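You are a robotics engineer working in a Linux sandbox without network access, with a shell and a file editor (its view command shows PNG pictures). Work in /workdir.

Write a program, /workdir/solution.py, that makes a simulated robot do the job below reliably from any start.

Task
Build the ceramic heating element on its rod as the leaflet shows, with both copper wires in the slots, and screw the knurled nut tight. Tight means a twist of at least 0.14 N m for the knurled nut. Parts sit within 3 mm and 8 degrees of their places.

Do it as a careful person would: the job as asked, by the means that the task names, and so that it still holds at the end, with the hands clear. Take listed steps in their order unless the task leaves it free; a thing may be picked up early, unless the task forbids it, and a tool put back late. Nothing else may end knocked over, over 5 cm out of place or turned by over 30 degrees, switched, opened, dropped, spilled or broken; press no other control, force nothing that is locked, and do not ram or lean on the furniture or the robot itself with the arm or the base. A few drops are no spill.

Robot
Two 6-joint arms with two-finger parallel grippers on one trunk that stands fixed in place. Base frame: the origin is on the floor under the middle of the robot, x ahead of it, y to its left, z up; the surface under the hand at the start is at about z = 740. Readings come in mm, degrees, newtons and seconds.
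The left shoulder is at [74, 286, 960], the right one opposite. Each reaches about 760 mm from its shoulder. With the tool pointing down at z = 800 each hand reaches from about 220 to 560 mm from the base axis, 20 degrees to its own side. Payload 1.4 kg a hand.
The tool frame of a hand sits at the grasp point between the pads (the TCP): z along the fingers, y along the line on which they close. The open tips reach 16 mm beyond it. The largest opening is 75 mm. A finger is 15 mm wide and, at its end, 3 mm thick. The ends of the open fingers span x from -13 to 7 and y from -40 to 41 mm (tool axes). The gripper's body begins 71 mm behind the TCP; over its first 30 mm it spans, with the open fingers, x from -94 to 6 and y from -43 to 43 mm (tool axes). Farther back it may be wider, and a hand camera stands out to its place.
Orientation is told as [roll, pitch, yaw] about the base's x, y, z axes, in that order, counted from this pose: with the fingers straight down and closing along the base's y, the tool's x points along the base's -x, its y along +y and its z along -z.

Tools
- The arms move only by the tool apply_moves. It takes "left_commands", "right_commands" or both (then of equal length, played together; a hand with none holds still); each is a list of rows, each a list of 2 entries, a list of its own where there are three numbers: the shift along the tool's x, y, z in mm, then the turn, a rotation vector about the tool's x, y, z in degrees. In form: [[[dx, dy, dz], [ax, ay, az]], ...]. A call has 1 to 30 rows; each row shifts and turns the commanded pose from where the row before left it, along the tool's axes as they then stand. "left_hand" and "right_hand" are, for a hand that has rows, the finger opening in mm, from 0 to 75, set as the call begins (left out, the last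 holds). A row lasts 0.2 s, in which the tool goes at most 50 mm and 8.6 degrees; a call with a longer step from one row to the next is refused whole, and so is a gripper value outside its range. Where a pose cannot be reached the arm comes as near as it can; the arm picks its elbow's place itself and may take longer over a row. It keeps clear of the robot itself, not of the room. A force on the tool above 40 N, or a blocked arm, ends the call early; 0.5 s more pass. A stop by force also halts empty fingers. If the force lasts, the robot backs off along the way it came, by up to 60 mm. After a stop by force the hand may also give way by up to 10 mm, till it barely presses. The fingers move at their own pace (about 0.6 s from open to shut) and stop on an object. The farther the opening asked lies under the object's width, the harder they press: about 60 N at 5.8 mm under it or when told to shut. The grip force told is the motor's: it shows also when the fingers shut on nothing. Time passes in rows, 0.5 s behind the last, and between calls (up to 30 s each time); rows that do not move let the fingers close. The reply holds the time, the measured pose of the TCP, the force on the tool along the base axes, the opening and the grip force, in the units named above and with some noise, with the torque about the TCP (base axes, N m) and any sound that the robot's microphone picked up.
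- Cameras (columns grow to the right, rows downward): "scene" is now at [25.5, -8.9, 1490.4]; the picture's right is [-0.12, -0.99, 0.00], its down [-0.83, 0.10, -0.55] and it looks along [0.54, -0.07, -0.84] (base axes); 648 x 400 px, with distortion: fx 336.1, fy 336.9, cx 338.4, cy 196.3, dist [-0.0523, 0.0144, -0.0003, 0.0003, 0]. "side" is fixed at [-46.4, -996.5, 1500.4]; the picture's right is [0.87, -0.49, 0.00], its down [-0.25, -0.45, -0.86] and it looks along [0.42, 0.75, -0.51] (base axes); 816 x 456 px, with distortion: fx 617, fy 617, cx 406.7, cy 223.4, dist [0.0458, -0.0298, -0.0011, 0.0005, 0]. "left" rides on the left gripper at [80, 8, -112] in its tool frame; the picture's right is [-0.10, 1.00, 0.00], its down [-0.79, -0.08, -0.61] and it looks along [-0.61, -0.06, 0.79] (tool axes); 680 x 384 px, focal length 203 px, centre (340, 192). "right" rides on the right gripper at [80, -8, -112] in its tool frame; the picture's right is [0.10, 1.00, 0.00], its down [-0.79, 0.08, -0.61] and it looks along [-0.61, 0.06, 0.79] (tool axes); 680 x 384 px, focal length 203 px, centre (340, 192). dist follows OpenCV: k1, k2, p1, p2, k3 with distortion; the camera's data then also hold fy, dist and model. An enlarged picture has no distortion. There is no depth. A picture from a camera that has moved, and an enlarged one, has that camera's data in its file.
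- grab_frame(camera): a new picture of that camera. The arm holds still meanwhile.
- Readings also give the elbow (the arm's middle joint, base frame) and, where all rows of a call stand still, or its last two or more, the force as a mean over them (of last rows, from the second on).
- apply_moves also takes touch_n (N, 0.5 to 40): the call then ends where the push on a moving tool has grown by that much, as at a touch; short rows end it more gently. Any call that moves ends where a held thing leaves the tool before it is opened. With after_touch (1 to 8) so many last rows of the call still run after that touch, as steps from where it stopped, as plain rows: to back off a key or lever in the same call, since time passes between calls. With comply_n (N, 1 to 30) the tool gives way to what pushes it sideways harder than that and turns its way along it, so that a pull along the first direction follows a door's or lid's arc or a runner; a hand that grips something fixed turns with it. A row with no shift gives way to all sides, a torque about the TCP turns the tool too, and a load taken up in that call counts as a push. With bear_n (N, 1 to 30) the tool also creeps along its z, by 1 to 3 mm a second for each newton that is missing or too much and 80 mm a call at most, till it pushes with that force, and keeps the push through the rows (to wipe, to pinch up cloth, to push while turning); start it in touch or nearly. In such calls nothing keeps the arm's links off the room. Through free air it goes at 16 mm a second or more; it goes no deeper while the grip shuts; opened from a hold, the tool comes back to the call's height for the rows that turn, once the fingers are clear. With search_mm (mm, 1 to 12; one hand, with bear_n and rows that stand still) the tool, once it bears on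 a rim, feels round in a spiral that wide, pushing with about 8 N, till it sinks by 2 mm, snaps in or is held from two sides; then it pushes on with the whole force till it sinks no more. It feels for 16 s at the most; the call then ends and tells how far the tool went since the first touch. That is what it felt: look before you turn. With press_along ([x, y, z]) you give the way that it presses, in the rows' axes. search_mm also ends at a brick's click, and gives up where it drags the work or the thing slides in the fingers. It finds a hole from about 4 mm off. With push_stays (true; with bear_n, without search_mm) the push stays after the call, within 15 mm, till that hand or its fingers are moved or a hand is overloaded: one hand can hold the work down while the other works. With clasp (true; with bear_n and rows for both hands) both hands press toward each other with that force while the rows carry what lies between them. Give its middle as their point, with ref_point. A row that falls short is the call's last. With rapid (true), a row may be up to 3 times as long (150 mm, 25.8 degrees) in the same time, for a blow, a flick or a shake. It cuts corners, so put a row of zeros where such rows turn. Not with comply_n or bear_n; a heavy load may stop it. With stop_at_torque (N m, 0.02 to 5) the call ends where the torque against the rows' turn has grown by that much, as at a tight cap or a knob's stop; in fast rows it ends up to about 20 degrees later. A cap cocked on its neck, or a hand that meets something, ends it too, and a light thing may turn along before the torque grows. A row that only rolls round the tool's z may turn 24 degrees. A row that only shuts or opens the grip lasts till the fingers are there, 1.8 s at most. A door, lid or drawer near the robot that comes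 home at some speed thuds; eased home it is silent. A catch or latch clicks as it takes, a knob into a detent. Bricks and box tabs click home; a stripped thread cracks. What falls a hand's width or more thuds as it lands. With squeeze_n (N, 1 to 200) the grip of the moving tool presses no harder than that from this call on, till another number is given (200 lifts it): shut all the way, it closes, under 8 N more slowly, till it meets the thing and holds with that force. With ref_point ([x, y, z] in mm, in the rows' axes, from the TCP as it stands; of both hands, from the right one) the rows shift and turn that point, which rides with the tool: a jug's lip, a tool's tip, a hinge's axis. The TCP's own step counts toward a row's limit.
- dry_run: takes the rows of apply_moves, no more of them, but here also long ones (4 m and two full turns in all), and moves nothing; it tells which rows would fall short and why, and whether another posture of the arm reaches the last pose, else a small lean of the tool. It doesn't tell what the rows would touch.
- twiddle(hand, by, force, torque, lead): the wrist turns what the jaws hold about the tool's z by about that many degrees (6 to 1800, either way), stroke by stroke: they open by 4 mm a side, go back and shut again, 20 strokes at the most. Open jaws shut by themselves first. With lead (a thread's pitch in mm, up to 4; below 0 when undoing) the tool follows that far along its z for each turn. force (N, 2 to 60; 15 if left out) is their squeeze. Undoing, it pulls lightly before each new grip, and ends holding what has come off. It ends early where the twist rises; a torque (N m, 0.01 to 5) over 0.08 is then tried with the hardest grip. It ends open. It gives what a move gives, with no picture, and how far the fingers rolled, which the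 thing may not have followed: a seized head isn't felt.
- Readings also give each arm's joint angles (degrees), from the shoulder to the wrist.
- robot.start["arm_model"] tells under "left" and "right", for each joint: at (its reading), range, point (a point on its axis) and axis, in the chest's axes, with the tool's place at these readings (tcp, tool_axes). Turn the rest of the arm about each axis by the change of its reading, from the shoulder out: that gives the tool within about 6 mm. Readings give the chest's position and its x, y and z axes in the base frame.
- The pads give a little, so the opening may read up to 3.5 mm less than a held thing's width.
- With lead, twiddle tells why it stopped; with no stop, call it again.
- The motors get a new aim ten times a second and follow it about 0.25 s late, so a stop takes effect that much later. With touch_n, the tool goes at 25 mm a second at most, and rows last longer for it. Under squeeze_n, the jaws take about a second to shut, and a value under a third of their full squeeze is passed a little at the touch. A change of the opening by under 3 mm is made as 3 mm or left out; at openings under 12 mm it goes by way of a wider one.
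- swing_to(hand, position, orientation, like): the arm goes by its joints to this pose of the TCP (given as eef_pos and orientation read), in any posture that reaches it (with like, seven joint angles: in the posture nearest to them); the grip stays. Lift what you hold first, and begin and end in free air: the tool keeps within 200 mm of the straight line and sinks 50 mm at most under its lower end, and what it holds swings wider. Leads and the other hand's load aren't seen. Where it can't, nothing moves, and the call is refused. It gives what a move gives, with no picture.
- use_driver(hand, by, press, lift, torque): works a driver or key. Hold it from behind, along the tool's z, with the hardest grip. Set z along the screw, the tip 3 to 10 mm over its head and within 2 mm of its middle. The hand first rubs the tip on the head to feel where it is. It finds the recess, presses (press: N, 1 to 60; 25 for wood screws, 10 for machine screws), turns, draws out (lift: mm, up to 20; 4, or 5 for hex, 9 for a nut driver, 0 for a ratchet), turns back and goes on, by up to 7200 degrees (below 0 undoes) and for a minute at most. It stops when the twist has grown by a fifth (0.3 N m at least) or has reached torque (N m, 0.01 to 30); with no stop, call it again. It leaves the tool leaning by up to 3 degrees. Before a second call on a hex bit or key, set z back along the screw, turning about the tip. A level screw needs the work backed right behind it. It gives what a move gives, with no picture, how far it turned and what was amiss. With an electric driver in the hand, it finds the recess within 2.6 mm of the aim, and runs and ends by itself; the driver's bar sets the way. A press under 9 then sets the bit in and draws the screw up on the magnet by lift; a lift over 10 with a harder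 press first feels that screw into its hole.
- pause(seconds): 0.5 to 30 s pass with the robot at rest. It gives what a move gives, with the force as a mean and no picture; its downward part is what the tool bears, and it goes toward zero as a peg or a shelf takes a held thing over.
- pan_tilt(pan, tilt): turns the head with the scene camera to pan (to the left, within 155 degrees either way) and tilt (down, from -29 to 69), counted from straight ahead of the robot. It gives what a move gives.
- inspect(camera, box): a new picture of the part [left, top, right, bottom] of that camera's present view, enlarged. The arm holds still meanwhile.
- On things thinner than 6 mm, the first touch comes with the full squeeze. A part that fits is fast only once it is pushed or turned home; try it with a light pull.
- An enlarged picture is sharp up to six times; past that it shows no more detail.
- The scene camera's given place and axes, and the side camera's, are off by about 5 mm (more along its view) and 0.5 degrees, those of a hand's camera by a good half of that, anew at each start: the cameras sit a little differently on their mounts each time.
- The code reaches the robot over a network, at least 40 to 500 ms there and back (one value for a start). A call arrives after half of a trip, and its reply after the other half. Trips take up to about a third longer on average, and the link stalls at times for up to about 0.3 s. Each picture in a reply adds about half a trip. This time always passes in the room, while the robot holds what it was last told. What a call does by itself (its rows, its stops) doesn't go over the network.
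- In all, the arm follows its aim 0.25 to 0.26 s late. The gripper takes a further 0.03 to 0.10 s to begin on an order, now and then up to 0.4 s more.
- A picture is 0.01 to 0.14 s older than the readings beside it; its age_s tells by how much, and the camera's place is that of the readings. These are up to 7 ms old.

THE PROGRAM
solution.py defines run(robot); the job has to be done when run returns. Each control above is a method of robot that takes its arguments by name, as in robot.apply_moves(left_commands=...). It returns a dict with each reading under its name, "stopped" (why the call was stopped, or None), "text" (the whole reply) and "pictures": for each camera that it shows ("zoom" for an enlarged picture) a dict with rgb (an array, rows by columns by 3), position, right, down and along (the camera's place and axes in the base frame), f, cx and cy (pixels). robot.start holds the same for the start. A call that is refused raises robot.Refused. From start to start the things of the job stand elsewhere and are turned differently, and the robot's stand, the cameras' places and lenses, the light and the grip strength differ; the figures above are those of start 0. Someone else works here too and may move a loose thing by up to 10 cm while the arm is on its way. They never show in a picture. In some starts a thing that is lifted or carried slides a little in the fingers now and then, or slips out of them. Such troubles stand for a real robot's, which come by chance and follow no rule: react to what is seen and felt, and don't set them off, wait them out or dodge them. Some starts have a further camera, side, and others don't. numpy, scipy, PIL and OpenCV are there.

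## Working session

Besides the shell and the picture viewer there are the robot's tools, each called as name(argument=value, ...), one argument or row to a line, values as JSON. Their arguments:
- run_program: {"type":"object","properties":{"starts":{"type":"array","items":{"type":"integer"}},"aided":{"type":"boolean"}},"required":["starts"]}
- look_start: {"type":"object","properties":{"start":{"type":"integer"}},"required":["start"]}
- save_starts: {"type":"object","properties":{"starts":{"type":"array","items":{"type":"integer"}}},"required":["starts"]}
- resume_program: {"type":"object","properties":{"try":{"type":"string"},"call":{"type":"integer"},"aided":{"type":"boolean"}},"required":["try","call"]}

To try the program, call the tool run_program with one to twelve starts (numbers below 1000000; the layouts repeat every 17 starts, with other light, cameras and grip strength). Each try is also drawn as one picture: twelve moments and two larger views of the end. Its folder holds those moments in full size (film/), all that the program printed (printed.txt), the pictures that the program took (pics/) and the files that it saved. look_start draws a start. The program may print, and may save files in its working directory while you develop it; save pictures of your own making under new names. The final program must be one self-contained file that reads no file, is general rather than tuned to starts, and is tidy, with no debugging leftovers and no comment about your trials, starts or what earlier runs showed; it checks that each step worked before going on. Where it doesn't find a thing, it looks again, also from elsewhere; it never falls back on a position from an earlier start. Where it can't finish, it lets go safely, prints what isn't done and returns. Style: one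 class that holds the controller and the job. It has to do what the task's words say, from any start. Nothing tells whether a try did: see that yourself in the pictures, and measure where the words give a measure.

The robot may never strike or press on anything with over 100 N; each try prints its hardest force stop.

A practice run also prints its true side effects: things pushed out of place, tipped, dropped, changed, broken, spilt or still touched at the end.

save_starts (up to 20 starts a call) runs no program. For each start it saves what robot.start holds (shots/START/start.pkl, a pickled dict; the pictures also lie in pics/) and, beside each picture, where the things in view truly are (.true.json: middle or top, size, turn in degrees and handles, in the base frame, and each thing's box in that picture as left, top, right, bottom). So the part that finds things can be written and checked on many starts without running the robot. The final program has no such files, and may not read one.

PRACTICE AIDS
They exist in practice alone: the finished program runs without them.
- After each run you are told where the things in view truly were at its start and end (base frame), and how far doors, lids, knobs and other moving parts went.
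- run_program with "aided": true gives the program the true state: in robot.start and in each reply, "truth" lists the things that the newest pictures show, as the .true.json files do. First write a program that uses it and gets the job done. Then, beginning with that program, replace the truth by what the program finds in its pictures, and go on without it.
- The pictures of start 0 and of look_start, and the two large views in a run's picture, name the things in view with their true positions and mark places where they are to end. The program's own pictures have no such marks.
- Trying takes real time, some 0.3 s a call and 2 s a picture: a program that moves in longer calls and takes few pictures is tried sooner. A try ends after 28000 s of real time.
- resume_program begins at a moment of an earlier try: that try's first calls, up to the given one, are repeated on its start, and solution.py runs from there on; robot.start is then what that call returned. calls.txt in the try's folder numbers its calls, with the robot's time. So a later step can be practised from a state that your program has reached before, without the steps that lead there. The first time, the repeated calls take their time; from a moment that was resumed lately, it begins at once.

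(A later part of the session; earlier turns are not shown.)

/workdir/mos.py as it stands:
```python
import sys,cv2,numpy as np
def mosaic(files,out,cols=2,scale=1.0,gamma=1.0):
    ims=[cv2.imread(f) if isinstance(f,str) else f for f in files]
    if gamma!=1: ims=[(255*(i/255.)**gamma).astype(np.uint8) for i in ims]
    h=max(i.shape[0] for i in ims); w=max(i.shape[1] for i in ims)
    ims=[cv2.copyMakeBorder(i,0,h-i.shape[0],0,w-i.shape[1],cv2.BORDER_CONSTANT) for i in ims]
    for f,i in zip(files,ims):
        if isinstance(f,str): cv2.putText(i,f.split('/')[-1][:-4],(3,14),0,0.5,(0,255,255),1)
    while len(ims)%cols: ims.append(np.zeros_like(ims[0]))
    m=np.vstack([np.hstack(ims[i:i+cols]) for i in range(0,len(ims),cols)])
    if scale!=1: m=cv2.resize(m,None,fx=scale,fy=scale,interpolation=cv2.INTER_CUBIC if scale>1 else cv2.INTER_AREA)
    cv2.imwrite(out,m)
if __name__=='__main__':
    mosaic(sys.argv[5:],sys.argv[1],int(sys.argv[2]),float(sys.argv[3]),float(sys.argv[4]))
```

run_program(
  starts=[0,16,2,3,4,6,7,9],
  aided=true,
)

```text
start 0: the program ran to its end; ended at 932 s after 393 calls; force stops 0; side effects: none; picture: runs/025_start0/film.png
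truly, at the start (base frame, mm): cold spacer middle [382.0, 55.0, 760.0], turned 141.0 degrees; wound bobbin middle [493.0, 160.0, 766.0], turned -31.0 degrees; wound bobbin middle [571.0, -28.0, 766.0], turned 73.0 degrees; wound bobbin middle [686.0, -137.0, 757.0], turned -87.0 degrees; end disc middle [550.0, -310.0, 767.0], turned -90.0 degrees; thick washer middle [460.0, -210.0, 763.0], turned -90.0 degrees; knurled nut middle [396.0, -57.0, 759.0], turned -78.0 degrees; element head middle [520.0, -100.0, 833.0], turned -90.0 degrees; element kit board middle [520.0, -100.0, 754.0], turned -90.0 degrees; blue t-shirt middle [472.0, -548.0, 784.0], its own corners (two of the hem, then the upper outer ends) [[378.0, -556.0, 743.0], [482.0, -529.0, 742.0], [391.0, -676.0, 752.0], [403.0, -488.0, 741.0]], the middle of its top edge [582.0, -579.0, 744.0], 12% lying open
truly, at the end (base frame, mm): cold spacer middle [520.0, -100.0, 789.0], turned -85.0 degrees; wound bobbin middle [520.0, -100.0, 814.0], turned -91.0 degrees; wound bobbin middle [519.0, -101.0, 842.0], turned 90.0 degrees; wound bobbin middle [519.0, -208.0, 766.0], turned -44.0 degrees; end disc middle [550.0, -310.0, 767.0], turned -90.0 degrees; thick washer middle [460.0, -210.0, 763.0], turned -90.0 degrees; knurled nut middle [396.0, -57.0, 759.0], turned -78.0 degrees; element head middle [520.0, -101.0, 833.0], turned -90.0 degrees

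start 16: the program ran to its end; ended at 1133 s after 677 calls; force stops 0; side effects: none; picture: runs/025_start16/film.png
truly, at the start (base frame, mm): cold spacer middle [659.0, 27.0, 759.0], turned -62.0 degrees; wound bobbin middle [554.0, 206.0, 766.0], turned -111.0 degrees; wound bobbin middle [399.0, 154.0, 766.0], turned 72.0 degrees; wound bobbin middle [468.0, 249.0, 754.0], turned -129.0 degrees; end disc middle [550.0, -260.0, 767.0], turned -90.0 degrees; thick washer middle [460.0, -160.0, 763.0], turned -90.0 degrees; knurled nut middle [496.0, -330.0, 752.0], turned -4.0 degrees; blue t-shirt middle [472.0, -498.0, 784.0], its own corners (two of the hem, then the upper outer ends) [[378.0, -506.0, 743.0], [482.0, -479.0, 742.0], [391.0, -626.0, 752.0], [403.0, -438.0, 741.0]], the middle of its top edge [582.0, -529.0, 744.0], 12% lying open; folded blue t-shirt middle [381.0, -852.0, 769.0], turned -89.0 degrees; folded blue t-shirt middle [387.0, -848.0, 749.0], turned -91.0 degrees
truly, at the end (base frame, mm): cold spacer middle [520.0, -50.0, 789.0], turned 91.0 degrees; wound bobbin middle [519.0, -50.0, 842.0], turned -92.0 degrees; wound bobbin middle [519.0, -50.0, 814.0], turned 91.0 degrees; wound bobbin middle [520.0, -50.0, 870.0], turned -97.0 degrees; end disc middle [520.0, -50.0, 890.0], turned -79.0 degrees; thick washer middle [520.0, -51.0, 898.0], turned -37.0 degrees; knurled nut middle [520.0, -50.0, 908.0], turned -167.0 degrees; blue t-shirt middle [472.0, -496.0, 781.0], its own corners (two of the hem, then the upper outer ends) [[378.0, -506.0, 743.0], [482.0, -478.0, 742.0], [392.0, -627.0, 752.0], [403.0, -438.0, 741.0]], the middle of its top edge [582.0, -530.0, 744.0], 12% lying open

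start 2: the program ran to its end; ended at 786 s after 472 calls; force stops 0; side effects: none; picture: runs/025_start2/film.png
truly, at the start (base frame, mm): cold spacer middle [513.0, 13.0, 763.0], turned -66.0 degrees; wound bobbin middle [608.0, -222.0, 766.0], turned 89.0 degrees; wound bobbin middle [471.0, 128.0, 766.0], turned 112.0 degrees; wound bobbin middle [625.0, -94.0, 766.0], turned 67.0 degrees; end disc middle [550.0, -310.0, 767.0], turned -90.0 degrees; thick washer middle [460.0, -210.0, 763.0], turned -90.0 degrees; knurled nut middle [394.0, -264.0, 759.0], turned 111.0 degrees; element head middle [520.0, -100.0, 833.0], turned -90.0 degrees; element kit board middle [520.0, -100.0, 754.0], turned -90.0 degrees; blue t-shirt middle [472.0, -548.0, 784.0], its own corners (two of the hem, then the upper outer ends) [[378.0, -556.0, 743.0], [482.0, -529.0, 742.0], [391.0, -676.0, 752.0], [403.0, -488.0, 741.0]], the middle of its top edge [582.0, -579.0, 744.0], 12% lying open
truly, at the end (base frame, mm): cold spacer middle [520.0, -101.0, 789.0], turned -90.0 degrees; wound bobbin middle [519.0, -100.0, 814.0], turned 84.0 degrees; wound bobbin middle [520.0, -100.0, 842.0], turned 89.0 degrees; wound bobbin middle [520.0, -100.0, 870.0], turned 89.0 degrees; end disc middle [520.0, -101.0, 890.0], turned -126.0 degrees; thick washer middle [520.0, -101.0, 898.0], turned -61.0 degrees; knurled nut middle [520.0, -100.0, 908.0], turned -173.0 degrees; blue t-shirt middle [472.0, -548.0, 784.0], its own corners (two of the hem, then the upper outer ends) [[378.0, -556.0, 743.0], [482.0, -529.0, 742.0], [391.0, -676.0, 752.0], [403.0, -488.0, 741.0]], the middle of its top edge [582.0, -579.0, 744.0], 12% lying open

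start 3: the program ran to its end; ended at 801 s after 493 calls; force stops 0; side effects: none; picture: runs/025_start3/film.png
truly, at the start (base frame, mm): cold spacer middle [624.0, -198.0, 763.0], turned -177.0 degrees; wound bobbin middle [472.0, 154.0, 766.0], turned 71.0 degrees; wound bobbin middle [408.0, 180.0, 766.0], turned -130.0 degrees; wound bobbin middle [525.0, 188.0, 766.0], turned -2.0 degrees; end disc middle [550.0, -210.0, 767.0], turned -90.0 degrees; thick washer middle [460.0, -110.0, 763.0], turned -90.0 degrees; knurled nut middle [372.0, -66.0, 747.0], turned 1.0 degrees; blue t-shirt middle [472.0, -448.0, 784.0], its own corners (two of the hem, then the upper outer ends) [[378.0, -456.0, 743.0], [482.0, -429.0, 742.0], [391.0, -576.0, 752.0], [403.0, -388.0, 741.0]], the middle of its top edge [582.0, -479.0, 744.0], 12% lying open; folded blue t-shirt middle [381.0, -802.0, 769.0], turned -89.0 degrees; folded blue t-shirt middle [387.0, -798.0, 749.0], turned -91.0 degrees
truly, at the end (base frame, mm): cold spacer middle [520.0, 1.0, 789.0], turned -91.0 degrees; wound bobbin middle [520.0, 0.0, 842.0], turned 91.0 degrees; wound bobbin middle [520.0, 0.0, 814.0], turned -90.0 degrees; wound bobbin middle [519.0, 0.0, 870.0], turned -90.0 degrees; end disc middle [519.0, 0.0, 890.0], turned -117.0 degrees; thick washer middle [480.0, -265.0, 762.0], turned -88.0 degrees; knurled nut middle [372.0, -66.0, 747.0], turned 1.0 degrees; blue t-shirt middle [472.0, -448.0, 784.0], its own corners (two of the hem, then the upper outer ends) [[378.0, -456.0, 743.0], [482.0, -429.0, 742.0], [391.0, -576.0, 752.0], [403.0, -388.0, 741.0]], the middle of its top edge [582.0, -479.0, 744.0], 12% lying open

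start 4: the program ran to its end; ended at 897 s after 484 calls; force stops 0; side effects: none; picture: runs/025_start4/film.png
truly, at the start (base frame, mm): cold spacer middle [569.0, -308.0, 751.0], turned -11.0 degrees; wound bobbin middle [573.0, -81.0, 766.0], turned 169.0 degrees; wound bobbin middle [461.0, 229.0, 766.0], turned -165.0 degrees; wound bobbin middle [584.0, 214.0, 766.0], turned 56.0 degrees; end disc middle [550.0, -210.0, 767.0], turned -90.0 degrees; thick washer middle [460.0, -110.0, 763.0], turned -90.0 degrees; knurled nut middle [370.0, -33.0, 747.0], turned 41.0 degrees; blue t-shirt middle [472.0, -448.0, 784.0], its own corners (two of the hem, then the upper outer ends) [[378.0, -456.0, 743.0], [482.0, -429.0, 742.0], [391.0, -576.0, 752.0], [403.0, -388.0, 741.0]], the middle of its top edge [582.0, -479.0, 744.0], 12% lying open; element head middle [520.0, 0.0, 833.0], turned -90.0 degrees; element kit board middle [520.0, 0.0, 754.0], turned -90.0 degrees; folded blue t-shirt middle [381.0, -802.0, 769.0], turned -89.0 degrees; folded blue t-shirt middle [387.0, -798.0, 749.0], turned -91.0 degrees
truly, at the end (base frame, mm): cold spacer middle [520.0, 0.0, 789.0], turned 90.0 degrees; wound bobbin middle [521.0, 0.0, 870.0], turned 91.0 degrees; wound bobbin middle [521.0, 0.0, 842.0], turned 89.0 degrees; wound bobbin middle [520.0, 0.0, 814.0], turned 89.0 degrees; end disc middle [521.0, 0.0, 890.0], turned 126.0 degrees; thick washer middle [521.0, 0.0, 898.0], turned 58.0 degrees; knurled nut middle [520.0, 0.0, 908.0], turned 103.0 degrees; blue t-shirt middle [472.0, -448.0, 784.0], its own corners (two of the hem, then the upper outer ends) [[378.0, -456.0, 743.0], [482.0, -429.0, 742.0], [391.0, -576.0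, 752.0], [403.0, -388.0, 741.0]], the middle of its top edge [582.0, -479.0, 744.0], 12% lying open

start 6: the program ran to its end; ended at 993 s after 505 calls; force stops 0; side effects: none; picture: runs/025_start6/film.png
truly, at the start (base frame, mm): cold spacer middle [409.0, 85.0, 763.0], turned 91.0 degrees; wound bobbin middle [391.0, 189.0, 766.0], turned -62.0 degrees; wound bobbin middle [511.0, 291.0, 754.0], turned 76.0 degrees; wound bobbin middle [597.0, 18.0, 766.0], turned 17.0 degrees; end disc middle [550.0, -210.0, 767.0], turned -90.0 degrees; thick washer middle [460.0, -110.0, 763.0], turned -90.0 degrees; knurled nut middle [420.0, -261.0, 759.0], turned 51.0 degrees; element head middle [520.0, 0.0, 833.0], turned -90.0 degrees; blue t-shirt middle [472.0, -448.0, 784.0], its own corners (two of the hem, then the upper outer ends) [[378.0, -456.0, 743.0], [482.0, -429.0, 742.0], [391.0, -576.0, 752.0], [403.0, -388.0, 741.0]], the middle of its top edge [582.0, -479.0, 744.0], 12% lying open; element kit board middle [520.0, 0.0, 754.0], turned -90.0 degrees
truly, at the end (base frame, mm): cold spacer middle [520.0, -1.0, 789.0], turned 88.0 degrees; wound bobbin middle [521.0, -1.0, 814.0], turned -92.0 degrees; wound bobbin middle [521.0, 0.0, 870.0], turned 87.0 degrees; wound bobbin middle [521.0, -1.0, 842.0], turned 87.0 degrees; end disc middle [521.0, -1.0, 890.0], turned -112.0 degrees; thick washer middle [521.0, -1.0, 898.0], turned -177.0 degrees; knurled nut middle [520.0, 0.0, 908.0], turned 154.0 degrees; blue t-shirt middle [472.0, -448.0, 784.0], its own corners (two of the hem, then the upper outer ends) [[378.0, -456.0, 743.0], [482.0, -429.0, 742.0], [391.0, -576.0, 752.0], [403.0, -388.0, 741.0]], the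 middle of its top edge [582.0, -479.0, 744.0], 12% lying open

start 7: the program ran to its end; ended at 1777 s after 764 calls; force stops 0; side effects: none; picture: runs/025_start7/film.png
truly, at the start (base frame, mm): cold spacer middle [630.0, 21.0, 763.0], turned -130.0 degrees; wound bobbin middle [638.0, -77.0, 766.0], turned 67.0 degrees; wound bobbin middle [430.0, 197.0, 766.0], turned -140.0 degrees; wound bobbin middle [539.0, 85.0, 766.0], turned -39.0 degrees; end disc middle [550.0, -210.0, 767.0], turned -90.0 degrees; thick washer middle [460.0, -110.0, 763.0], turned -90.0 degrees; knurled nut middle [402.0, -158.0, 759.0], turned 49.0 degrees; element head middle [520.0, 0.0, 833.0], turned -90.0 degrees; element kit board middle [520.0, 0.0, 754.0], turned -90.0 degrees; blue t-shirt middle [472.0, -448.0, 784.0], its own corners (two of the hem, then the upper outer ends) [[378.0, -456.0, 743.0], [482.0, -429.0, 742.0], [391.0, -576.0, 752.0], [403.0, -388.0, 741.0]], the middle of its top edge [582.0, -479.0, 744.0], 12% lying open
truly, at the end (base frame, mm): cold spacer middle [520.0, -1.0, 789.0], turned -96.0 degrees; wound bobbin middle [633.0, -60.0, 766.0], turned 60.0 degrees; wound bobbin middle [520.0, -1.0, 814.0], turned -96.0 degrees; wound bobbin middle [520.0, 121.0, 770.0], turned -179.0 degrees; end disc middle [550.0, -210.0, 767.0], turned -90.0 degrees; thick washer middle [460.0, -110.0, 763.0], turned -90.0 degrees; knurled nut middle [402.0, -158.0, 759.0], turned 49.0 degrees; element head middle [520.0, 0.0, 833.0], turned -90.0 degrees; element kit board middle [520.0, 0.0, 754.0], turned -90.0 degrees; dry element leaflet middle [797.0, 6.0, 873.0], turned -88.0 degrees; blue t-shirt middle [472.0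, -448.0, 784.0], its own corners (two of the hem, then the upper outer ends) [[378.0, -456.0, 743.0], [482.0, -429.0, 742.0], [391.0, -576.0, 752.0], [403.0, -388.0, 741.0]], the middle of its top edge [582.0, -479.0, 744.0], 12% lying open

start 9: the program ran to its end; ended at 1360 s after 611 calls; force stops 0; side effects: none; picture: runs/025_start9/film.png
truly, at the start (base frame, mm): cold spacer middle [415.0, 204.0, 763.0], turned 168.0 degrees; wound bobbin middle [639.0, 39.0, 766.0], turned 137.0 degrees; wound bobbin middle [401.0, 139.0, 766.0], turned 95.0 degrees; wound bobbin middle [622.0, -62.0, 766.0], turned 75.0 degrees; end disc middle [550.0, -160.0, 767.0], turned -90.0 degrees; thick washer middle [460.0, -60.0, 763.0], turned -90.0 degrees; knurled nut middle [466.0, -231.0, 749.0], turned -84.0 degrees; blue t-shirt middle [472.0, -398.0, 784.0], its own corners (two of the hem, then the upper outer ends) [[378.0, -406.0, 743.0], [482.0, -379.0, 742.0], [391.0, -526.0, 752.0], [403.0, -338.0, 741.0]], the middle of its top edge [582.0, -429.0, 744.0], 12% lying open; element head middle [520.0, 50.0, 833.0], turned -90.0 degrees; element kit board middle [520.0, 50.0, 754.0], turned -90.0 degrees; folded blue t-shirt middle [381.0, -752.0, 769.0], turned -89.0 degrees; folded blue t-shirt middle [387.0, -748.0, 749.0], turned -91.0 degrees
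truly, at the end (base frame, mm): cold spacer middle [520.0, 50.0, 789.0], turned -87.0 degrees; wound bobbin middle [520.0, 51.0, 870.0], turned 91.0 degrees; wound bobbin middle [520.0, 50.0, 814.0], turned 91.0 degrees; wound bobbin middle [520.0, 49.0, 842.0], turned 90.0 degrees; end disc middle [550.0, -160.0, 767.0], turned -90.0 degrees; thick washer middle [460.0, -60.0, 763.0], turned -90.0 degrees; knurled nut middle [466.0, -231.0, 749.0], turned -84.0 degrees; blue t-shirt middle [472.0, -398.0, 784.0], its own corners (two of the hem, then the upper outer ends) [[378.0, -406.0, 743.0], [482.0, -379.0, 742.0], [391.0, -526.0, 752.0], [403.0, -338.0, 741.0]], the middle of its top edge [582.0, -429.0, 744.0], 12% lying open
```

```bash
cd /workdir; for n in 0 3; do echo == $n; grep -E "STEP|Setback|SEAT|PLAN|ENTER|TWIST|SURVEY|!!|Trace|Error|built|Not done|SET DOWN" runs/025_start$n/out.txt | cut -c1-220; done
```

```text
== 0
[5 6s] STEP 0 0
[15 6s] SURVEY [('sher', 459, -218, 763), (' nut', 396, -63, 759), ('disc', 548, -319, 767), ('bbin', 686, -147, 758), ('acer', 384, 50, 760), ('bbin', 573, -37, 766), ('bbin', 497, 153, 766)]
[16 6s] PLAN cold spacer [384.  50. 760.] left direct yaw -92 lean 34 cost 5.4 [ 4.  0. 12.] 1.9
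[39 79s] ENTER cold spacer True [-0.6  0.1 -8.2]
[51 100s] SEAT cold spacer 0.51 off 2.9 [ 2.3 -0.7  1.5 -0.1 -0.3  5. ] [(521, -101, 789, -85, 0)] [(520, -101, 833, -90, 0)]
[51 100s] STEP 1 0
[52 100s] PLAN wound bobbin [497. 153. 766.] right direct yaw 28 lean 46 cost 0.0 [ 3.  0. 10.] 4.3
[76 155s] ENTER wound bobbin True [-0.6 -0.7 -9.5]
[87 173s] SEAT wound bobbin 0.69 off 2.3 [ 1.6 -0.   1.6 -0.1 -0.3 -1.1] [(520, -100, 814, -91, 0)] [(520, -100, 833, -90, 0)]
[87 173s] STEP 2 0
[88 173s] PLAN wound bobbin [573. -37. 766.] left direct yaw -45 lean 46 cost 1.0 [ 3.  0. 10.] 2.5
[112 227s] ENTER wound bobbin True [ 0.   0.2 -6.4]
[121 243s] SEAT wound bobbin 0.63 off 1.5 [ 0.7 -0.3  1.5 -0.2 -0.2 -0.8] [(519, -101, 842, 90, 0)] [(520, -101, 833, -90, 0)]
[121 243s] STEP 3 0
[122 243s] PLAN wound bobbin [ 686. -147.  758.] right REGRASP yaw 26 lean 42 cost 17.0 [ 4.  0. 12.] 2.3
Setback: the wound bobbin is not where it was
[133 267s] SEAT wound bobbin 0.51 off 16.2 [-11.1   2.6 -11.6   0.7   1.2  -0. ] [(519, -101, 842, 90, 0)] [(520, -101, 833, -90, 0)]
[133 267s] STEP 3 1
[140 267s] SURVEY [('sher', 459, -218, 763), (' nut', 396, -63, 759), ('disc', 548, -319, 767), ('bbin', 686, -147, 758)]
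[141 267s] PLAN wound bobbin [ 686. -147.  758.] right REGRASP yaw -4 lean 42 cost 18.5 [ 5.  0. 14.] 3.9
Setback: the hand does not get to the wound bobbin
[188 420s] SEAT wound bobbin 0.52 off 16.2 [-11.1   2.6 -11.6   0.7   1.2  -0. ] [(519, -101, 842, 90, 0)] [(520, -101, 833, -90, 0)]
[188 420s] STEP 3 2
[195 420s] SURVEY [('sher', 459, -218, 763), (' nut', 396, -63, 759), ('disc', 548, -319, 767), ('bbin', 686, -147, 758)]
[196 420s] PLAN wound bobbin [ 686. -147.  758.] right REGRASP yaw 26 lean 42 cost 21.0 [ 4. -0. 12.] 1.8
[236 559s] SET DOWN
  !! sound 255 heard: thud
[258 592s] SEAT wound bobbin 0.51 off 16.2 [-11.2   2.6 -11.6   0.8   1.3  -0. ] [(519, -101, 842, 90, 0)] [(520, -101, 833, -90, 0)]
[258 592s] STEP 3 3
[263 592s] SURVEY [('sher', 459, -218, 763), (' nut', 396, -63, 759), ('disc', 548, -319, 767), ('bbin', 519, -217, 766)]
[264 592s] PLAN wound bobbin [ 519. -217.  766.] right direct yaw 22 lean 46 cost 0.0 [ 3.  0. 10.] 1.9
Setback: the wound bobbin is not where it was
[271 613s] SEAT wound bobbin 0.51 off 16.2 [-11.1   2.6 -11.6   0.7   1.3  -0. ] [(519, -101, 842, 90, 0)] [(520, -101, 833, -90, 0)]
[271 613s] STEP 3 4
[285 613s] SURVEY [('sher', 459, -218, 763), (' nut', 396, -63, 759), ('disc', 548, -319, 767), ('bbin', 520, -217, 766)]
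[286 613s] PLAN wound bobbin [ 520. -217.  766.] right direct yaw 70 lean 46 cost 1.1 [ 4.  0. 12.] 1.9
Setback: the wound bobbin is not where it was
[293 676s] SEAT wound bobbin 0.52 off 16.2 [-11.1   2.5 -11.7   0.7   1.2  -0.1] [(519, -101, 842, 90, 0)] [(520, -101, 833, -90, 0)]
[293 676s] STEP 3 5
[310 676s] SURVEY [('sher', 459, -218, 763), (' nut', 396, -63, 759), ('disc', 548, -319, 767), ('bbin', 520, -217, 766)]
[311 676s] PLAN wound bobbin [ 520. -217.  766.] right direct yaw 46 lean 34 cost 2.2 [ 3. -0. 10.] 1.7
Setback: the wound bobbin is not where it was
[318 741s] SEAT wound bobbin 0.51 off 16.2 [-11.1   2.5 -11.7   0.7   1.2  -0.1] [(519, -101, 842, 90, 0)] [(520, -101, 833, -90, 0)]
[318 741s] STEP 3 6
[336 741s] SURVEY [('sher', 459, -218, 763), (' nut', 396, -63, 759), ('disc', 548, -319, 767), ('bbin', 520, -217, 766)]
[337 741s] PLAN wound bobbin [ 520. -217.  766.] right direct yaw 16 lean 46 cost 4.0 [ 3.  0. 10.] 1.7
Setback: the wound bobbin is not where it was
[344 806s] SEAT wound bobbin 0.51 off 16.2 [-11.1   2.5 -11.7   0.7   1.2  -0.1] [(519, -101, 842, 90, 0)] [(520, -101, 833, -90, 0)]
[344 806s] STEP 3 7
[361 806s] SURVEY [('sher', 459, -218, 763), (' nut', 396, -63, 759), ('disc', 548, -319, 767), ('bbin', 520, -217, 766)]
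[362 806s] PLAN wound bobbin [ 520. -217.  766.] right direct yaw 94 lean 34 cost 4.7 [ 3.  0. 10.] 1.8
Setback: the wound bobbin is not where it was
[369 872s] SEAT wound bobbin 0.51 off 16.2 [-11.1   2.6 -11.6   0.7   1.2  -0.1] [(519, -101, 842, 90, 0)] [(520, -101, 833, -90, 0)]
[369 872s] STEP 3 8
[385 872s] SURVEY [('sher', 459, -218, 763), (' nut', 396, -63, 759), ('disc', 548, -319, 767), ('bbin', 520, -217, 766)]
[386 872s] PLAN wound bobbin [ 520. -217.  766.] right direct yaw 70 lean 46 cost 5.1 [ 4.  0. 12.] 1.8
Setback: the wound bobbin is not where it was
[393 931s] SEAT wound bobbin 0.51 off 16.2 [-11.1   2.5 -11.7   0.7   1.2  -0.1] [(519, -101, 842, 90, 0)] [(520, -101, 833, -90, 0)]
Not done: put on the wound bobbin, put on the end disc, put on the thick washer, put on the knurled nut, tighten the nut.
== 3
[5 5s] STEP 0 0
[14 5s] SURVEY [(' nut', 369, -67, 747), ('sher', 457, -111, 763), ('disc', 547, -210, 767), ('acer', 620, -197, 763), ('bbin', 468, 152, 766), ('bbin', 520, 186, 766), ('bbin', 404, 177, 766)]
[15 5s] PLAN cold spacer [ 620. -197.  763.] right direct yaw -50 lean 46 cost 1.9 [ 4.  0. 12.] 3.1
[38 76s] ENTER cold spacer True [ 1.4 -1.5 -8.1]
[49 95s] SEAT cold spacer 0.6 off 2.0 [ 2.1  1.1 -0.1  0.1  0.4 -0.8] [(520, 0, 789, -91, 0)] [(520, 0, 833, -90, 0)]
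[49 95s] STEP 1 0
[50 95s] PLAN wound bobbin [404. 177. 766.] left direct yaw -92 lean 46 cost 0.0 [ 3.  0. 10.] 4.7
[74 151s] ENTER wound bobbin True [-0.9 -0.8 -6.6]
Setback: the wound bobbin's slots do not meet the wires
[84 167s] SET DOWN
[95 186s] SEAT wound bobbin 0.16 off 15.3 [-12.1   1.6  -9.2  -0.4   3.3  -1.5] [(472, 154, 766, 71, 0)] [(520, 0, 833, -90, 0)]
[95 186s] STEP 1 1
[103 186s] SURVEY [(' nut', 369, -67, 747), ('sher', 457, -111, 763), ('disc', 547, -210, 767), ('bbin', 427, 217, 766), ('bbin', 468, 152, 766), ('bbin', 520, 186, 766)]
[104 186s] PLAN wound bobbin [427. 217. 766.] right direct yaw 31 lean 46 cost 0.0 [ 3.  0. 10.] 4.5
[127 248s] ENTER wound bobbin True [ 0.4 -1.7 -9.4]
[138 268s] SEAT wound bobbin 0.71 off 1.5 [ 1.8  0.8 -0.5  0.1  0.  -0.3] [(519, 0, 814, -90, 0)] [(520, 0, 833, -90, 0)]
[138 268s] STEP 2 0
[139 268s] PLAN wound bobbin [468. 152. 766.] left direct yaw -44 lean 46 cost 0.0 [ 3.  0. 10.] 2.6
[165 330s] ENTER wound bobbin True [-0.8 -0.7 -5.8]
[174 346s] SEAT wound bobbin 0.64 off 1.6 [ 0.9  1.3  0.2 -0.3  1.   0. ] [(519, 0, 842, 90, 0)] [(520, 0, 833, -90, 0)]
[174 346s] STEP 3 0
[175 346s] PLAN wound bobbin [520. 186. 766.] left direct yaw 58 lean 46 cost 0.0 [ 3.  0. 10.] 1.4
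[202 412s] ENTER wound bobbin True [-1.5 -0.4 -6.8]
[210 426s] SEAT wound bobbin 0.72 off 1.6 [ 0.6  1.5 -0.1  0.1  1.1  0. ] [(519, 0, 870, -90, 0)] [(520, 0, 833, -90, 0)]
[210 426s] STEP 4 0
[211 426s] PLAN end disc [ 547. -210.  767.] right direct yaw 59 lean 46 cost 0.0 [ 3.  0. 10.] 1.4
[238 483s] ENTER end disc True [ 0.6 -1.  -9.5]
[243 492s] SEAT end disc 0.6 off 0.8 [ 1.1  0.6 -0.4 -0.   0.8  0. ] [(519, 0, 890, -117, 0)] [(520, 0, 833, -90, 0)]
[243 492s] STEP 5 0
[244 492s] PLAN thick washer [ 457. -111.  763.] right direct yaw 103 lean 46 cost 1.0 [ 3.  0. 10.] 1.5
  !! stopped 256 apply_moves stopped in row 8 (right hand): the held thing left the tool; the commanded pose is now the measured one
Setback: stopped in row 8 (right hand): the held thing left the tool; the commanded pose is now the measured one
[261 530s] SEAT thick washer -0.25 off 13.7 [-9.3  6.8 -7.5  4.3 -4.6  0.3] [(480, -265, 762, -88, 90)] [(520, 0, 833, -90, 0)]
[261 530s] STEP 5 1
[281 530s] SURVEY [(' nut', 369, -67, 747), ('sher', 683, 222, 750)]
[282 530s] PLAN thick washer [683. 222. 750.] left REGRASP yaw -1 lean 42 cost 21.8 [ 4.  0. 12.] 1.5
Setback: the thick washer is not where it was
[290 564s] SEAT thick washer -0.27 off 13.8 [-9.6  6.4 -7.6  5.6 -6.5  0.2] [(480, -265, 762, -88, 90)] [(520, 0, 833, -90, 0)]
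[290 564s] STEP 5 2
[309 564s] SURVEY [(' nut', 369, -67, 747), ('sher', 694, -53, 750)]
[310 564s] PLAN thick washer [694. -53. 750.] right REGRASP yaw 33 lean 50 cost 35.4 [ 5.  0. 14.] 1.5
Setback: the thick washer is not where it was
[318 598s] SEAT thick washer -0.25 off 13.5 [-8.9  7.  -7.3  2.5 -1.6  0.3] [(480, -265, 762, -88, 90)] [(520, 0, 833, -90, 0)]
[318 598s] STEP 5 3
[337 598s] SURVEY [(' nut', 369, -67, 747), ('sher', 693, -30, 750)]
[338 598s] PLAN thick washer [693. -30. 750.] right REGRASP yaw 29 lean 50 cost 38.1 [ 5. -0. 14.] 1.4
Setback: the thick washer is not where it was
[346 631s] SEAT thick washer -0.21 off 13.5 [-8.7  7.6 -6.9  6.5 -2.1  0.3] [(480, -265, 762, -88, 90)] [(520, 0, 833, -90, 0)]
[346 631s] STEP 5 4
[367 631s] SURVEY [(' nut', 369, -67, 747), ('sher', 683, 222, 750)]
[368 631s] PLAN thick washer [683. 222. 750.] left REGRASP yaw -31 lean 42 cost 23.2 [ 5.  0. 14.] 1.7
Setback: the thick washer is not where it was
[376 665s] SEAT thick washer -0.23 off 13.7 [-9.1  7.2 -7.2  8.7 -7.5  0.2] [(480, -265, 762, -88, 90)] [(520, 0, 833, -90, 0)]
[376 665s] STEP 5 5
[398 665s] SURVEY [(' nut', 369, -67, 747), ('sher', 693, -37, 750)]
[399 665s] PLAN thick washer [693. -37. 750.] right REGRASP yaw 29 lean 50 cost 41.5 [ 5. -0. 14.] 1.0
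Setback: the thick washer is not where it was
[407 700s] SEAT thick washer -0.25 off 13.7 [-9.2  7.  -7.3  6.1 -5.5  0.2] [(480, -265, 762, -88, 90)] [(520, 0, 833, -90, 0)]
[407 700s] STEP 5 6
[427 700s] SURVEY [(' nut', 369, -67, 747), ('sher', 683, 219, 750)]
[428 700s] PLAN thick washer [683. 219. 750.] left REGRASP yaw 5 lean 42 cost 25.8 [ 3.  0. 10.] 1.8
Setback: the thick washer is not where it was
[436 734s] SEAT thick washer -0.26 off 13.7 [-9.2  7.1 -7.2  6.6 -5.2  0.3] [(480, -265, 762, -88, 90)] [(520, 0, 833, -90, 0)]
[436 734s] STEP 5 7
[455 734s] SURVEY [(' nut', 369, -67, 747), ('sher', 683, 222, 750)]
[456 734s] PLAN thick washer [683. 222. 750.] left REGRASP yaw -31 lean 42 cost 27.7 [ 5. -0. 14.] 1.7
Setback: the thick washer is not where it was
[464 767s] SEAT thick washer -0.25 off 13.7 [-9.2  7.2 -7.3  8.  -6.3  0.3] [(480, -265, 762, -88, 90)] [(520, 0, 833, -90, 0)]
[464 767s] STEP 5 8
[484 767s] SURVEY [(' nut', 369, -67, 747), ('sher', 683, 222, 750)]
[485 767s] PLAN thick washer [683. 222. 750.] left REGRASP yaw -1 lean 42 cost 29.6 [ 4. -0. 12.] 1.3
Setback: the thick washer is not where it was
[493 800s] SEAT thick washer -0.24 off 13.5 [-8.9  7.2 -7.1  5.  -2.3  0.3] [(480, -265, 762, -88, 90)] [(520, 0, 833, -90, 0)]
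Not done: put on the thick washer, put on the knurled nut, tighten the nut.
```

```bash
cd /workdir; for n in 7 9; do echo == $n; grep -E "Setback|PLAN|ENTER|TWIST|!!|Trace|Error|built|Not done|SET DOWN" runs/025_start$n/out.txt | cut -c1-150; done
```

```text
== 7
[14 5s] PLAN cold spacer [603.  35. 763.] left direct yaw -68 lean 46 cost 0.0 [ 3.  0. 10.] 3.0
Setback: the cold spacer is not where it was
Setback: 75.1 is not a number from 0 to 75
[19 30s] PLAN cold spacer [603.  35. 763.] left direct yaw -20 lean 42 cost 1.7 [ 3.  0. 10.] 2.7
Setback: the cold spacer is not where it was
Setback: 75.1 is not a number from 0 to 75
[24 39s] PLAN cold spacer [603.  35. 763.] left direct yaw -68 lean 46 cost 4.0 [ 3.  0. 10.] 1.7
Setback: the cold spacer is not where it was
Setback: 75.1 is not a number from 0 to 75
[29 47s] PLAN cold spacer [603.  35. 763.] left direct yaw -44 lean 50 cost 5.2 [ 3.  0. 10.] 1.6
[60 110s] ENTER cold spacer False [ 1.5 11.5 13.4]
[76 149s] ENTER cold spacer True [-1.8 -2.3 -7. ]
[88 171s] PLAN wound bobbin [409. 211. 766.] left direct yaw -74 lean 46 cost 0.0 [ 3. -0. 10.] 4.3
[116 236s] ENTER wound bobbin True [ 0.5 -2.4 -8.2]
[127 253s] PLAN wound bobbin [515.  99. 766.] left direct yaw -102 lean 46 cost 0.2 [ 3.  0. 10.] 2.1
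[172 364s] ENTER wound bobbin False [-3.1 -4.4  0.2]
[199 429s] ENTER wound bobbin False [-5.7 -4.  -0.3]
[226 495s] ENTER wound bobbin False [-3.1 -0.2 -0.9]
[252 560s] ENTER wound bobbin False [-3.1 -6.  -1.2]
[277 622s] ENTER wound bobbin False [-6.2 -6.  -0.9]
[308 691s] ENTER wound bobbin False [ -6.7 -10.4  -2.5]
[342 771s] ENTER wound bobbin False [-35.2 -30.5 -24.1]
Setback: the wound bobbin does not go on the rod
Setback: 75.1 is not a number from 0 to 75
[350 775s] PLAN wound bobbin [611. -61. 766.] left direct yaw -3 lean 50 cost 3.5 [ 3. -0. 10.] 2.4
  !! sound 351 heard: thud
  !! stopped 397 apply_moves stopped in row 3 (left hand): the arm was blocked (hand on something outside); the commanded pose is now the measured one
Setback: stopped in row 3 (left hand): the arm was blocked (hand on something outside); the commanded pose is now the measured one
Setback: 75.1 is not a number from 0 to 75
[403 894s] PLAN wound bobbin [611. -61. 766.] left direct yaw -63 lean 50 cost 4.8 [ 3.  0. 10.] 1.5
Setback: the hand does not get to the wound bobbin
Setback: 75.1 is not a number from 0 to 75
[449 1016s] PLAN wound bobbin [611. -61. 766.] left direct yaw -3 lean 50 cost 7.5 [ 3. -0. 10.] 1.9
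Setback: the hand does not get to the wound bobbin
Setback: 75.1 is not a number from 0 to 75
[492 1138s] PLAN wound bobbin [611. -61. 766.] left direct yaw -63 lean 50 cost 8.8 [ 3.  0. 10.] 1.6
Setback: the hand does not get to the wound bobbin
Setback: 75.1 is not a number from 0 to 75
[565 1296s] PLAN wound bobbin [611. -61. 766.] left direct yaw -3 lean 50 cost 11.5 [ 3. -0. 10.] 6.2
Setback: the hand does not get to the wound bobbin
Setback: 75.1 is not a number from 0 to 75
[608 1418s] PLAN wound bobbin [611. -61. 766.] left direct yaw -63 lean 50 cost 12.8 [ 3.  0. 10.] 1.8
Setback: the hand does not get to the wound bobbin
Setback: 75.1 is not a number from 0 to 75
[681 1577s] PLAN wound bobbin [611. -61. 766.] left direct yaw -3 lean 50 cost 15.5 [ 3. -0. 10.] 6.1
Setback: the hand does not get to the wound bobbin
Setback: 75.1 is not a number from 0 to 75
[724 1699s] PLAN wound bobbin [611. -61. 766.] left direct yaw -63 lean 50 cost 16.8 [ 3.  0. 10.] 1.5
Setback: row 3 steps farther than a row can; nothing moved
Setback: 75.1 is not a number from 0 to 75
Not done: put on the wound bobbin, put on the wound bobbin, put on the end disc, put on the thick washer, put on the knurled nut, tighten the nut.
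== 9
[12 4s] PLAN cold spacer [407. 195. 763.] left direct yaw -77 lean 46 cost 0.0 [ 3.  0. 10.] 2.2
[38 70s] ENTER cold spacer True [-0.8 -1.1 -7.4]
[49 89s] PLAN wound bobbin [393. 131. 766.] left direct yaw -27 lean 46 cost 0.0 [ 3.  0. 10.] 4.2
[73 136s] ENTER wound bobbin True [ 0.9  0.1 -7.8]
[84 151s] PLAN wound bobbin [610. -71. 766.] right direct yaw 17 lean 46 cost 0.0 [ 3.  0. 10.] 5.3
[108 199s] ENTER wound bobbin True [-0.5 -1.3 -9.4]
[119 215s] PLAN wound bobbin [627.  29. 766.] right direct yaw 42 lean 46 cost 1.3 [ 3.  0. 10.] 1.5
Setback: row 3 steps farther than a row can; nothing moved
[137 240s] PLAN wound bobbin [627.  29. 766.] right direct yaw 66 lean 50 cost 3.3 [ 4.  0. 12.] 1.9
Setback: the hand does not get to the wound bobbin
[214 406s] PLAN wound bobbin [627.  29. 766.] left direct yaw 16 lean 50 cost 5.1 [ 4.  0. 12.] 0.9
[236 448s] ENTER wound bobbin True [-0.5 -0.6 -9.1]
[245 460s] PLAN end disc [ 538. -168.  767.] right direct yaw 57 lean 46 cost 0.0 [ 3. -0. 10.] 1.1
Setback: the hand does not get to the end disc
[293 581s] PLAN end disc [ 538. -168.  767.] right direct yaw -15 lean 46 cost 0.0 [ 3. -0. 10.] 1.0
Setback: the end disc is not where it was
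[310 602s] PLAN end disc [ 538. -168.  767.] right direct yaw 21 lean 46 cost 0.0 [ 3. -0. 10.] 0.9
Setback: the hand does not get to the end disc
[358 725s] PLAN end disc [ 538. -168.  767.] right direct yaw -51 lean 42 cost 0.5 [ 3. -0. 10.] 1.0
Setback: the hand does not get to the end disc
[406 847s] PLAN end disc [ 538. -168.  767.] right direct yaw 93 lean 42 cost 1.7 [ 3.  0. 10.] 0.9
Setback: the hand does not get to the end disc
[454 970s] PLAN end disc [ 538. -168.  767.] right direct yaw 57 lean 46 cost 4.0 [ 3.  0. 10.] 1.1
Setback: the hand does not get to the end disc
[502 1093s] PLAN end disc [ 538. -168.  767.] right direct yaw -15 lean 46 cost 4.0 [ 3. -0. 10.] 1.1
Setback: the end disc is not where it was
[519 1114s] PLAN end disc [ 538. -168.  767.] right direct yaw 15 lean 46 cost 4.0 [ 3. -0. 10.] 1.1
Setback: the hand does not get to the end disc
[567 1237s] PLAN end disc [ 538. -168.  767.] right direct yaw -51 lean 42 cost 4.5 [ 3.  0. 10.] 1.1
Setback: the hand does not get to the end disc
Not done: put on the end disc, put on the thick washer, put on the knurled nut, tighten the nut.
```

```bash
cd /workdir; grep -E "sight|settle" runs/025_start0/out.txt | sed -n '/^\[12[0-9]/,$p' | cut -c1-200 | head -50; cd runs/025_start0; python3 ../../mos.py /tmp/m.png 3 0.75 1.0 v012[3-9]_*bin.jpg v014[2-9]_*bin.jpg v026[5-9]_*bin.jpg v028[7-9]_*bin.jpg v031[2-5]_*bin.jpg v036[3-6]_*bin.jpg; ls v012[3-9]_*bin.jpg v014[2-9]_*bin.jpg
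```

```text
[124 249s] sight r bobbin 30 sc 0.88 ag 0.78 [ 6.9 14.1 -8.3 -0.4  2.6  0.6] grip [40.9 10.6 67.5] gap 55.3 [(686, -137, 757, -87, 90)]
[127 256s] sight r bobbin 6 sc 0.37 ag 0.33 [ 5.2  5.9  5.1  1.1 -2.5  0.1] grip [ 9.2  3.8 21.5] gap 55.3 [(686, -137, 757, -87, 90)]
[143 284s] sight r bobbin 30 sc 0.83 ag 0.70 [ 6.4 10.  -4.7 -0.9  2.1  0.5] grip [29.6  6.6 57.4] gap 55.3 [(686, -137, 757, -87, 90)]
[146 289s] sight r bobbin 6 sc 0.80 ag 0.69 [-1.9  4.1  4.1 -0.  -0.3  0.4] grip [13.   5.9 31.7] gap 55.3 [(686, -137, 757, -87, 90)]
[153 317s]   settle 7 False [-6.8 -0.7  3.2  0.2  0.   0. ]
[154 317s] sight r bobbin 6 sc 0.82 ag 0.74 [ 1.3 -0.6 -1.1 -0.   0.1 -0.2] grip [ 2.  -0.1 21.9] gap 55.3 [(686, -137, 757, -87, 90)]
[161 345s]   settle 7 False [-15.9  -3.4  -6.4  -0.7   2.    0. ]
[162 345s] sight r bobbin 6 sc 0.80 ag 0.72 [-0.1  0.3 -1.2 -0.   0.1  0.1] grip [-12.    2.   19.2] gap 55.3 [(686, -137, 757, -87, 90)]
[173 379s]   settle 11 False [-4.4  5.  18.2  0.7 -1.6  0.1]
[174 379s] sight r bobbin 6 sc 0.83 ag 0.72 [-0.8 -0.2  1.2  0.  -0.1 -0.1] grip [14.4 -3.8 28.8] gap 55.3 [(686, -137, 757, -87, 90)]
[182 409s]   settle 8 False [-7.8  0.6  6.3  0.1 -0.4 -0.1]
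[198 436s] sight r bobbin 30 sc 0.88 ag 0.79 [ 6.  13.1 -9.3 -0.5  2.7  0.5] grip [48.8  4.8 87.6] gap 55.3 [(686, -137, 757, -87, 90)]
[202 444s] sight r bobbin 6 sc 0.82 ag 0.78 [-0.1  2.5  5.9 -0.1 -0.5  0.2] grip [ 4.3  2.2 20.6] gap 55.3 [(686, -137, 757, -87, 90)]
[209 471s]   settle 7 False [-4.7  0.2  3.2 -0.1 -0.3 -0.1]
[210 471s] sight r bobbin 6 sc 0.83 ag 0.76 [-0.   0.2  0.2 -0.1  0.   0. ] grip [ 2.1 -1.2 16.6] gap 55.3 [(686, -137, 757, -87, 90)]
[217 499s]   settle 7 False [-4.3  0.4  2.2  0.2 -0.3 -0.1]
[218 499s] sight r bobbin 6 sc 0.82 ag 0.76 [ 0.2 -0.   0.2 -0.  -0.  -0. ] grip [ 2.  -0.8 15.5] gap 55.3 [(686, -137, 757, -87, 90)]
[225 527s]   settle 7 False [-5.1  0.1 -0.6  0.1  0.  -0.1]
[226 527s] sight r bobbin 6 sc 0.82 ag 0.74 [-0.   0.1  0.2 -0.   0.   0. ] grip [-0.6  0.5 14. ] gap 55.3 [(686, -137, 757, -87, 90)]
[233 554s]   settle 7 False [-4.7  0.5  0.5 -0.1 -0.   0.1]
[236 559s] sight r bobbin 8 sc 0.78 ag 0.71 [-0.9  0.3 -0.7  0.2  0.  -0.1] grip [ 0.5  0.6 14.1] gap 34.9 [(689, -136, 806, -88, 91)]
[266 605s] sight r bobbin 30 sc 0.00 ag 0.00 [-8.6  6.4 29.5  0.   0.   0. ] grip [ 218.4 -135.3   19.5] gap 55.9 [(519, -208, 766, -44, 0)]
[288 668s] sight r bobbin 30 sc 0.00 ag 0.00 [-6.3 -6.6 26.1  0.   0.   0. ] grip [259.    0.5 -18.1] gap 55.9 [(519, -208, 766, -44, 0)]
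[313 734s] sight r bobbin 30 sc 0.00 ag 0.00 [-8.9 -1.5 31.2  0.   0.   0. ] grip [255.4 -72.   35.5] gap 55.9 [(519, -208, 766, -44, 0)]
[339 798s] sight r bobbin 30 sc 0.00 ag 0.00 [-8.5  7.9 30.4  0.   0.   0. ] grip [ 208.8 -147.    32. ] gap 55.9 [(519, -208, 766, -44, 0)]
[364 863s] sight r bobbin 30 sc 0.00 ag 0.00 [ -2.6 -12.1  30.3   0.    0.    0. ] grip [243.9  74.9  42.5] gap 55.9 [(519, -208, 766, -44, 0)]
[388 923s] sight r bobbin 30 sc 0.00 ag 0.00 [-6.1 -6.7 26.1  0.   0.   0. ] grip [259.3   2.1 -18.3] gap 55.9 [(519, -208, 766, -44, 0)]
v0124_bbin.jpg
v0127_bbin.jpg
v0143_bbin.jpg
v0146_bbin.jpg
```

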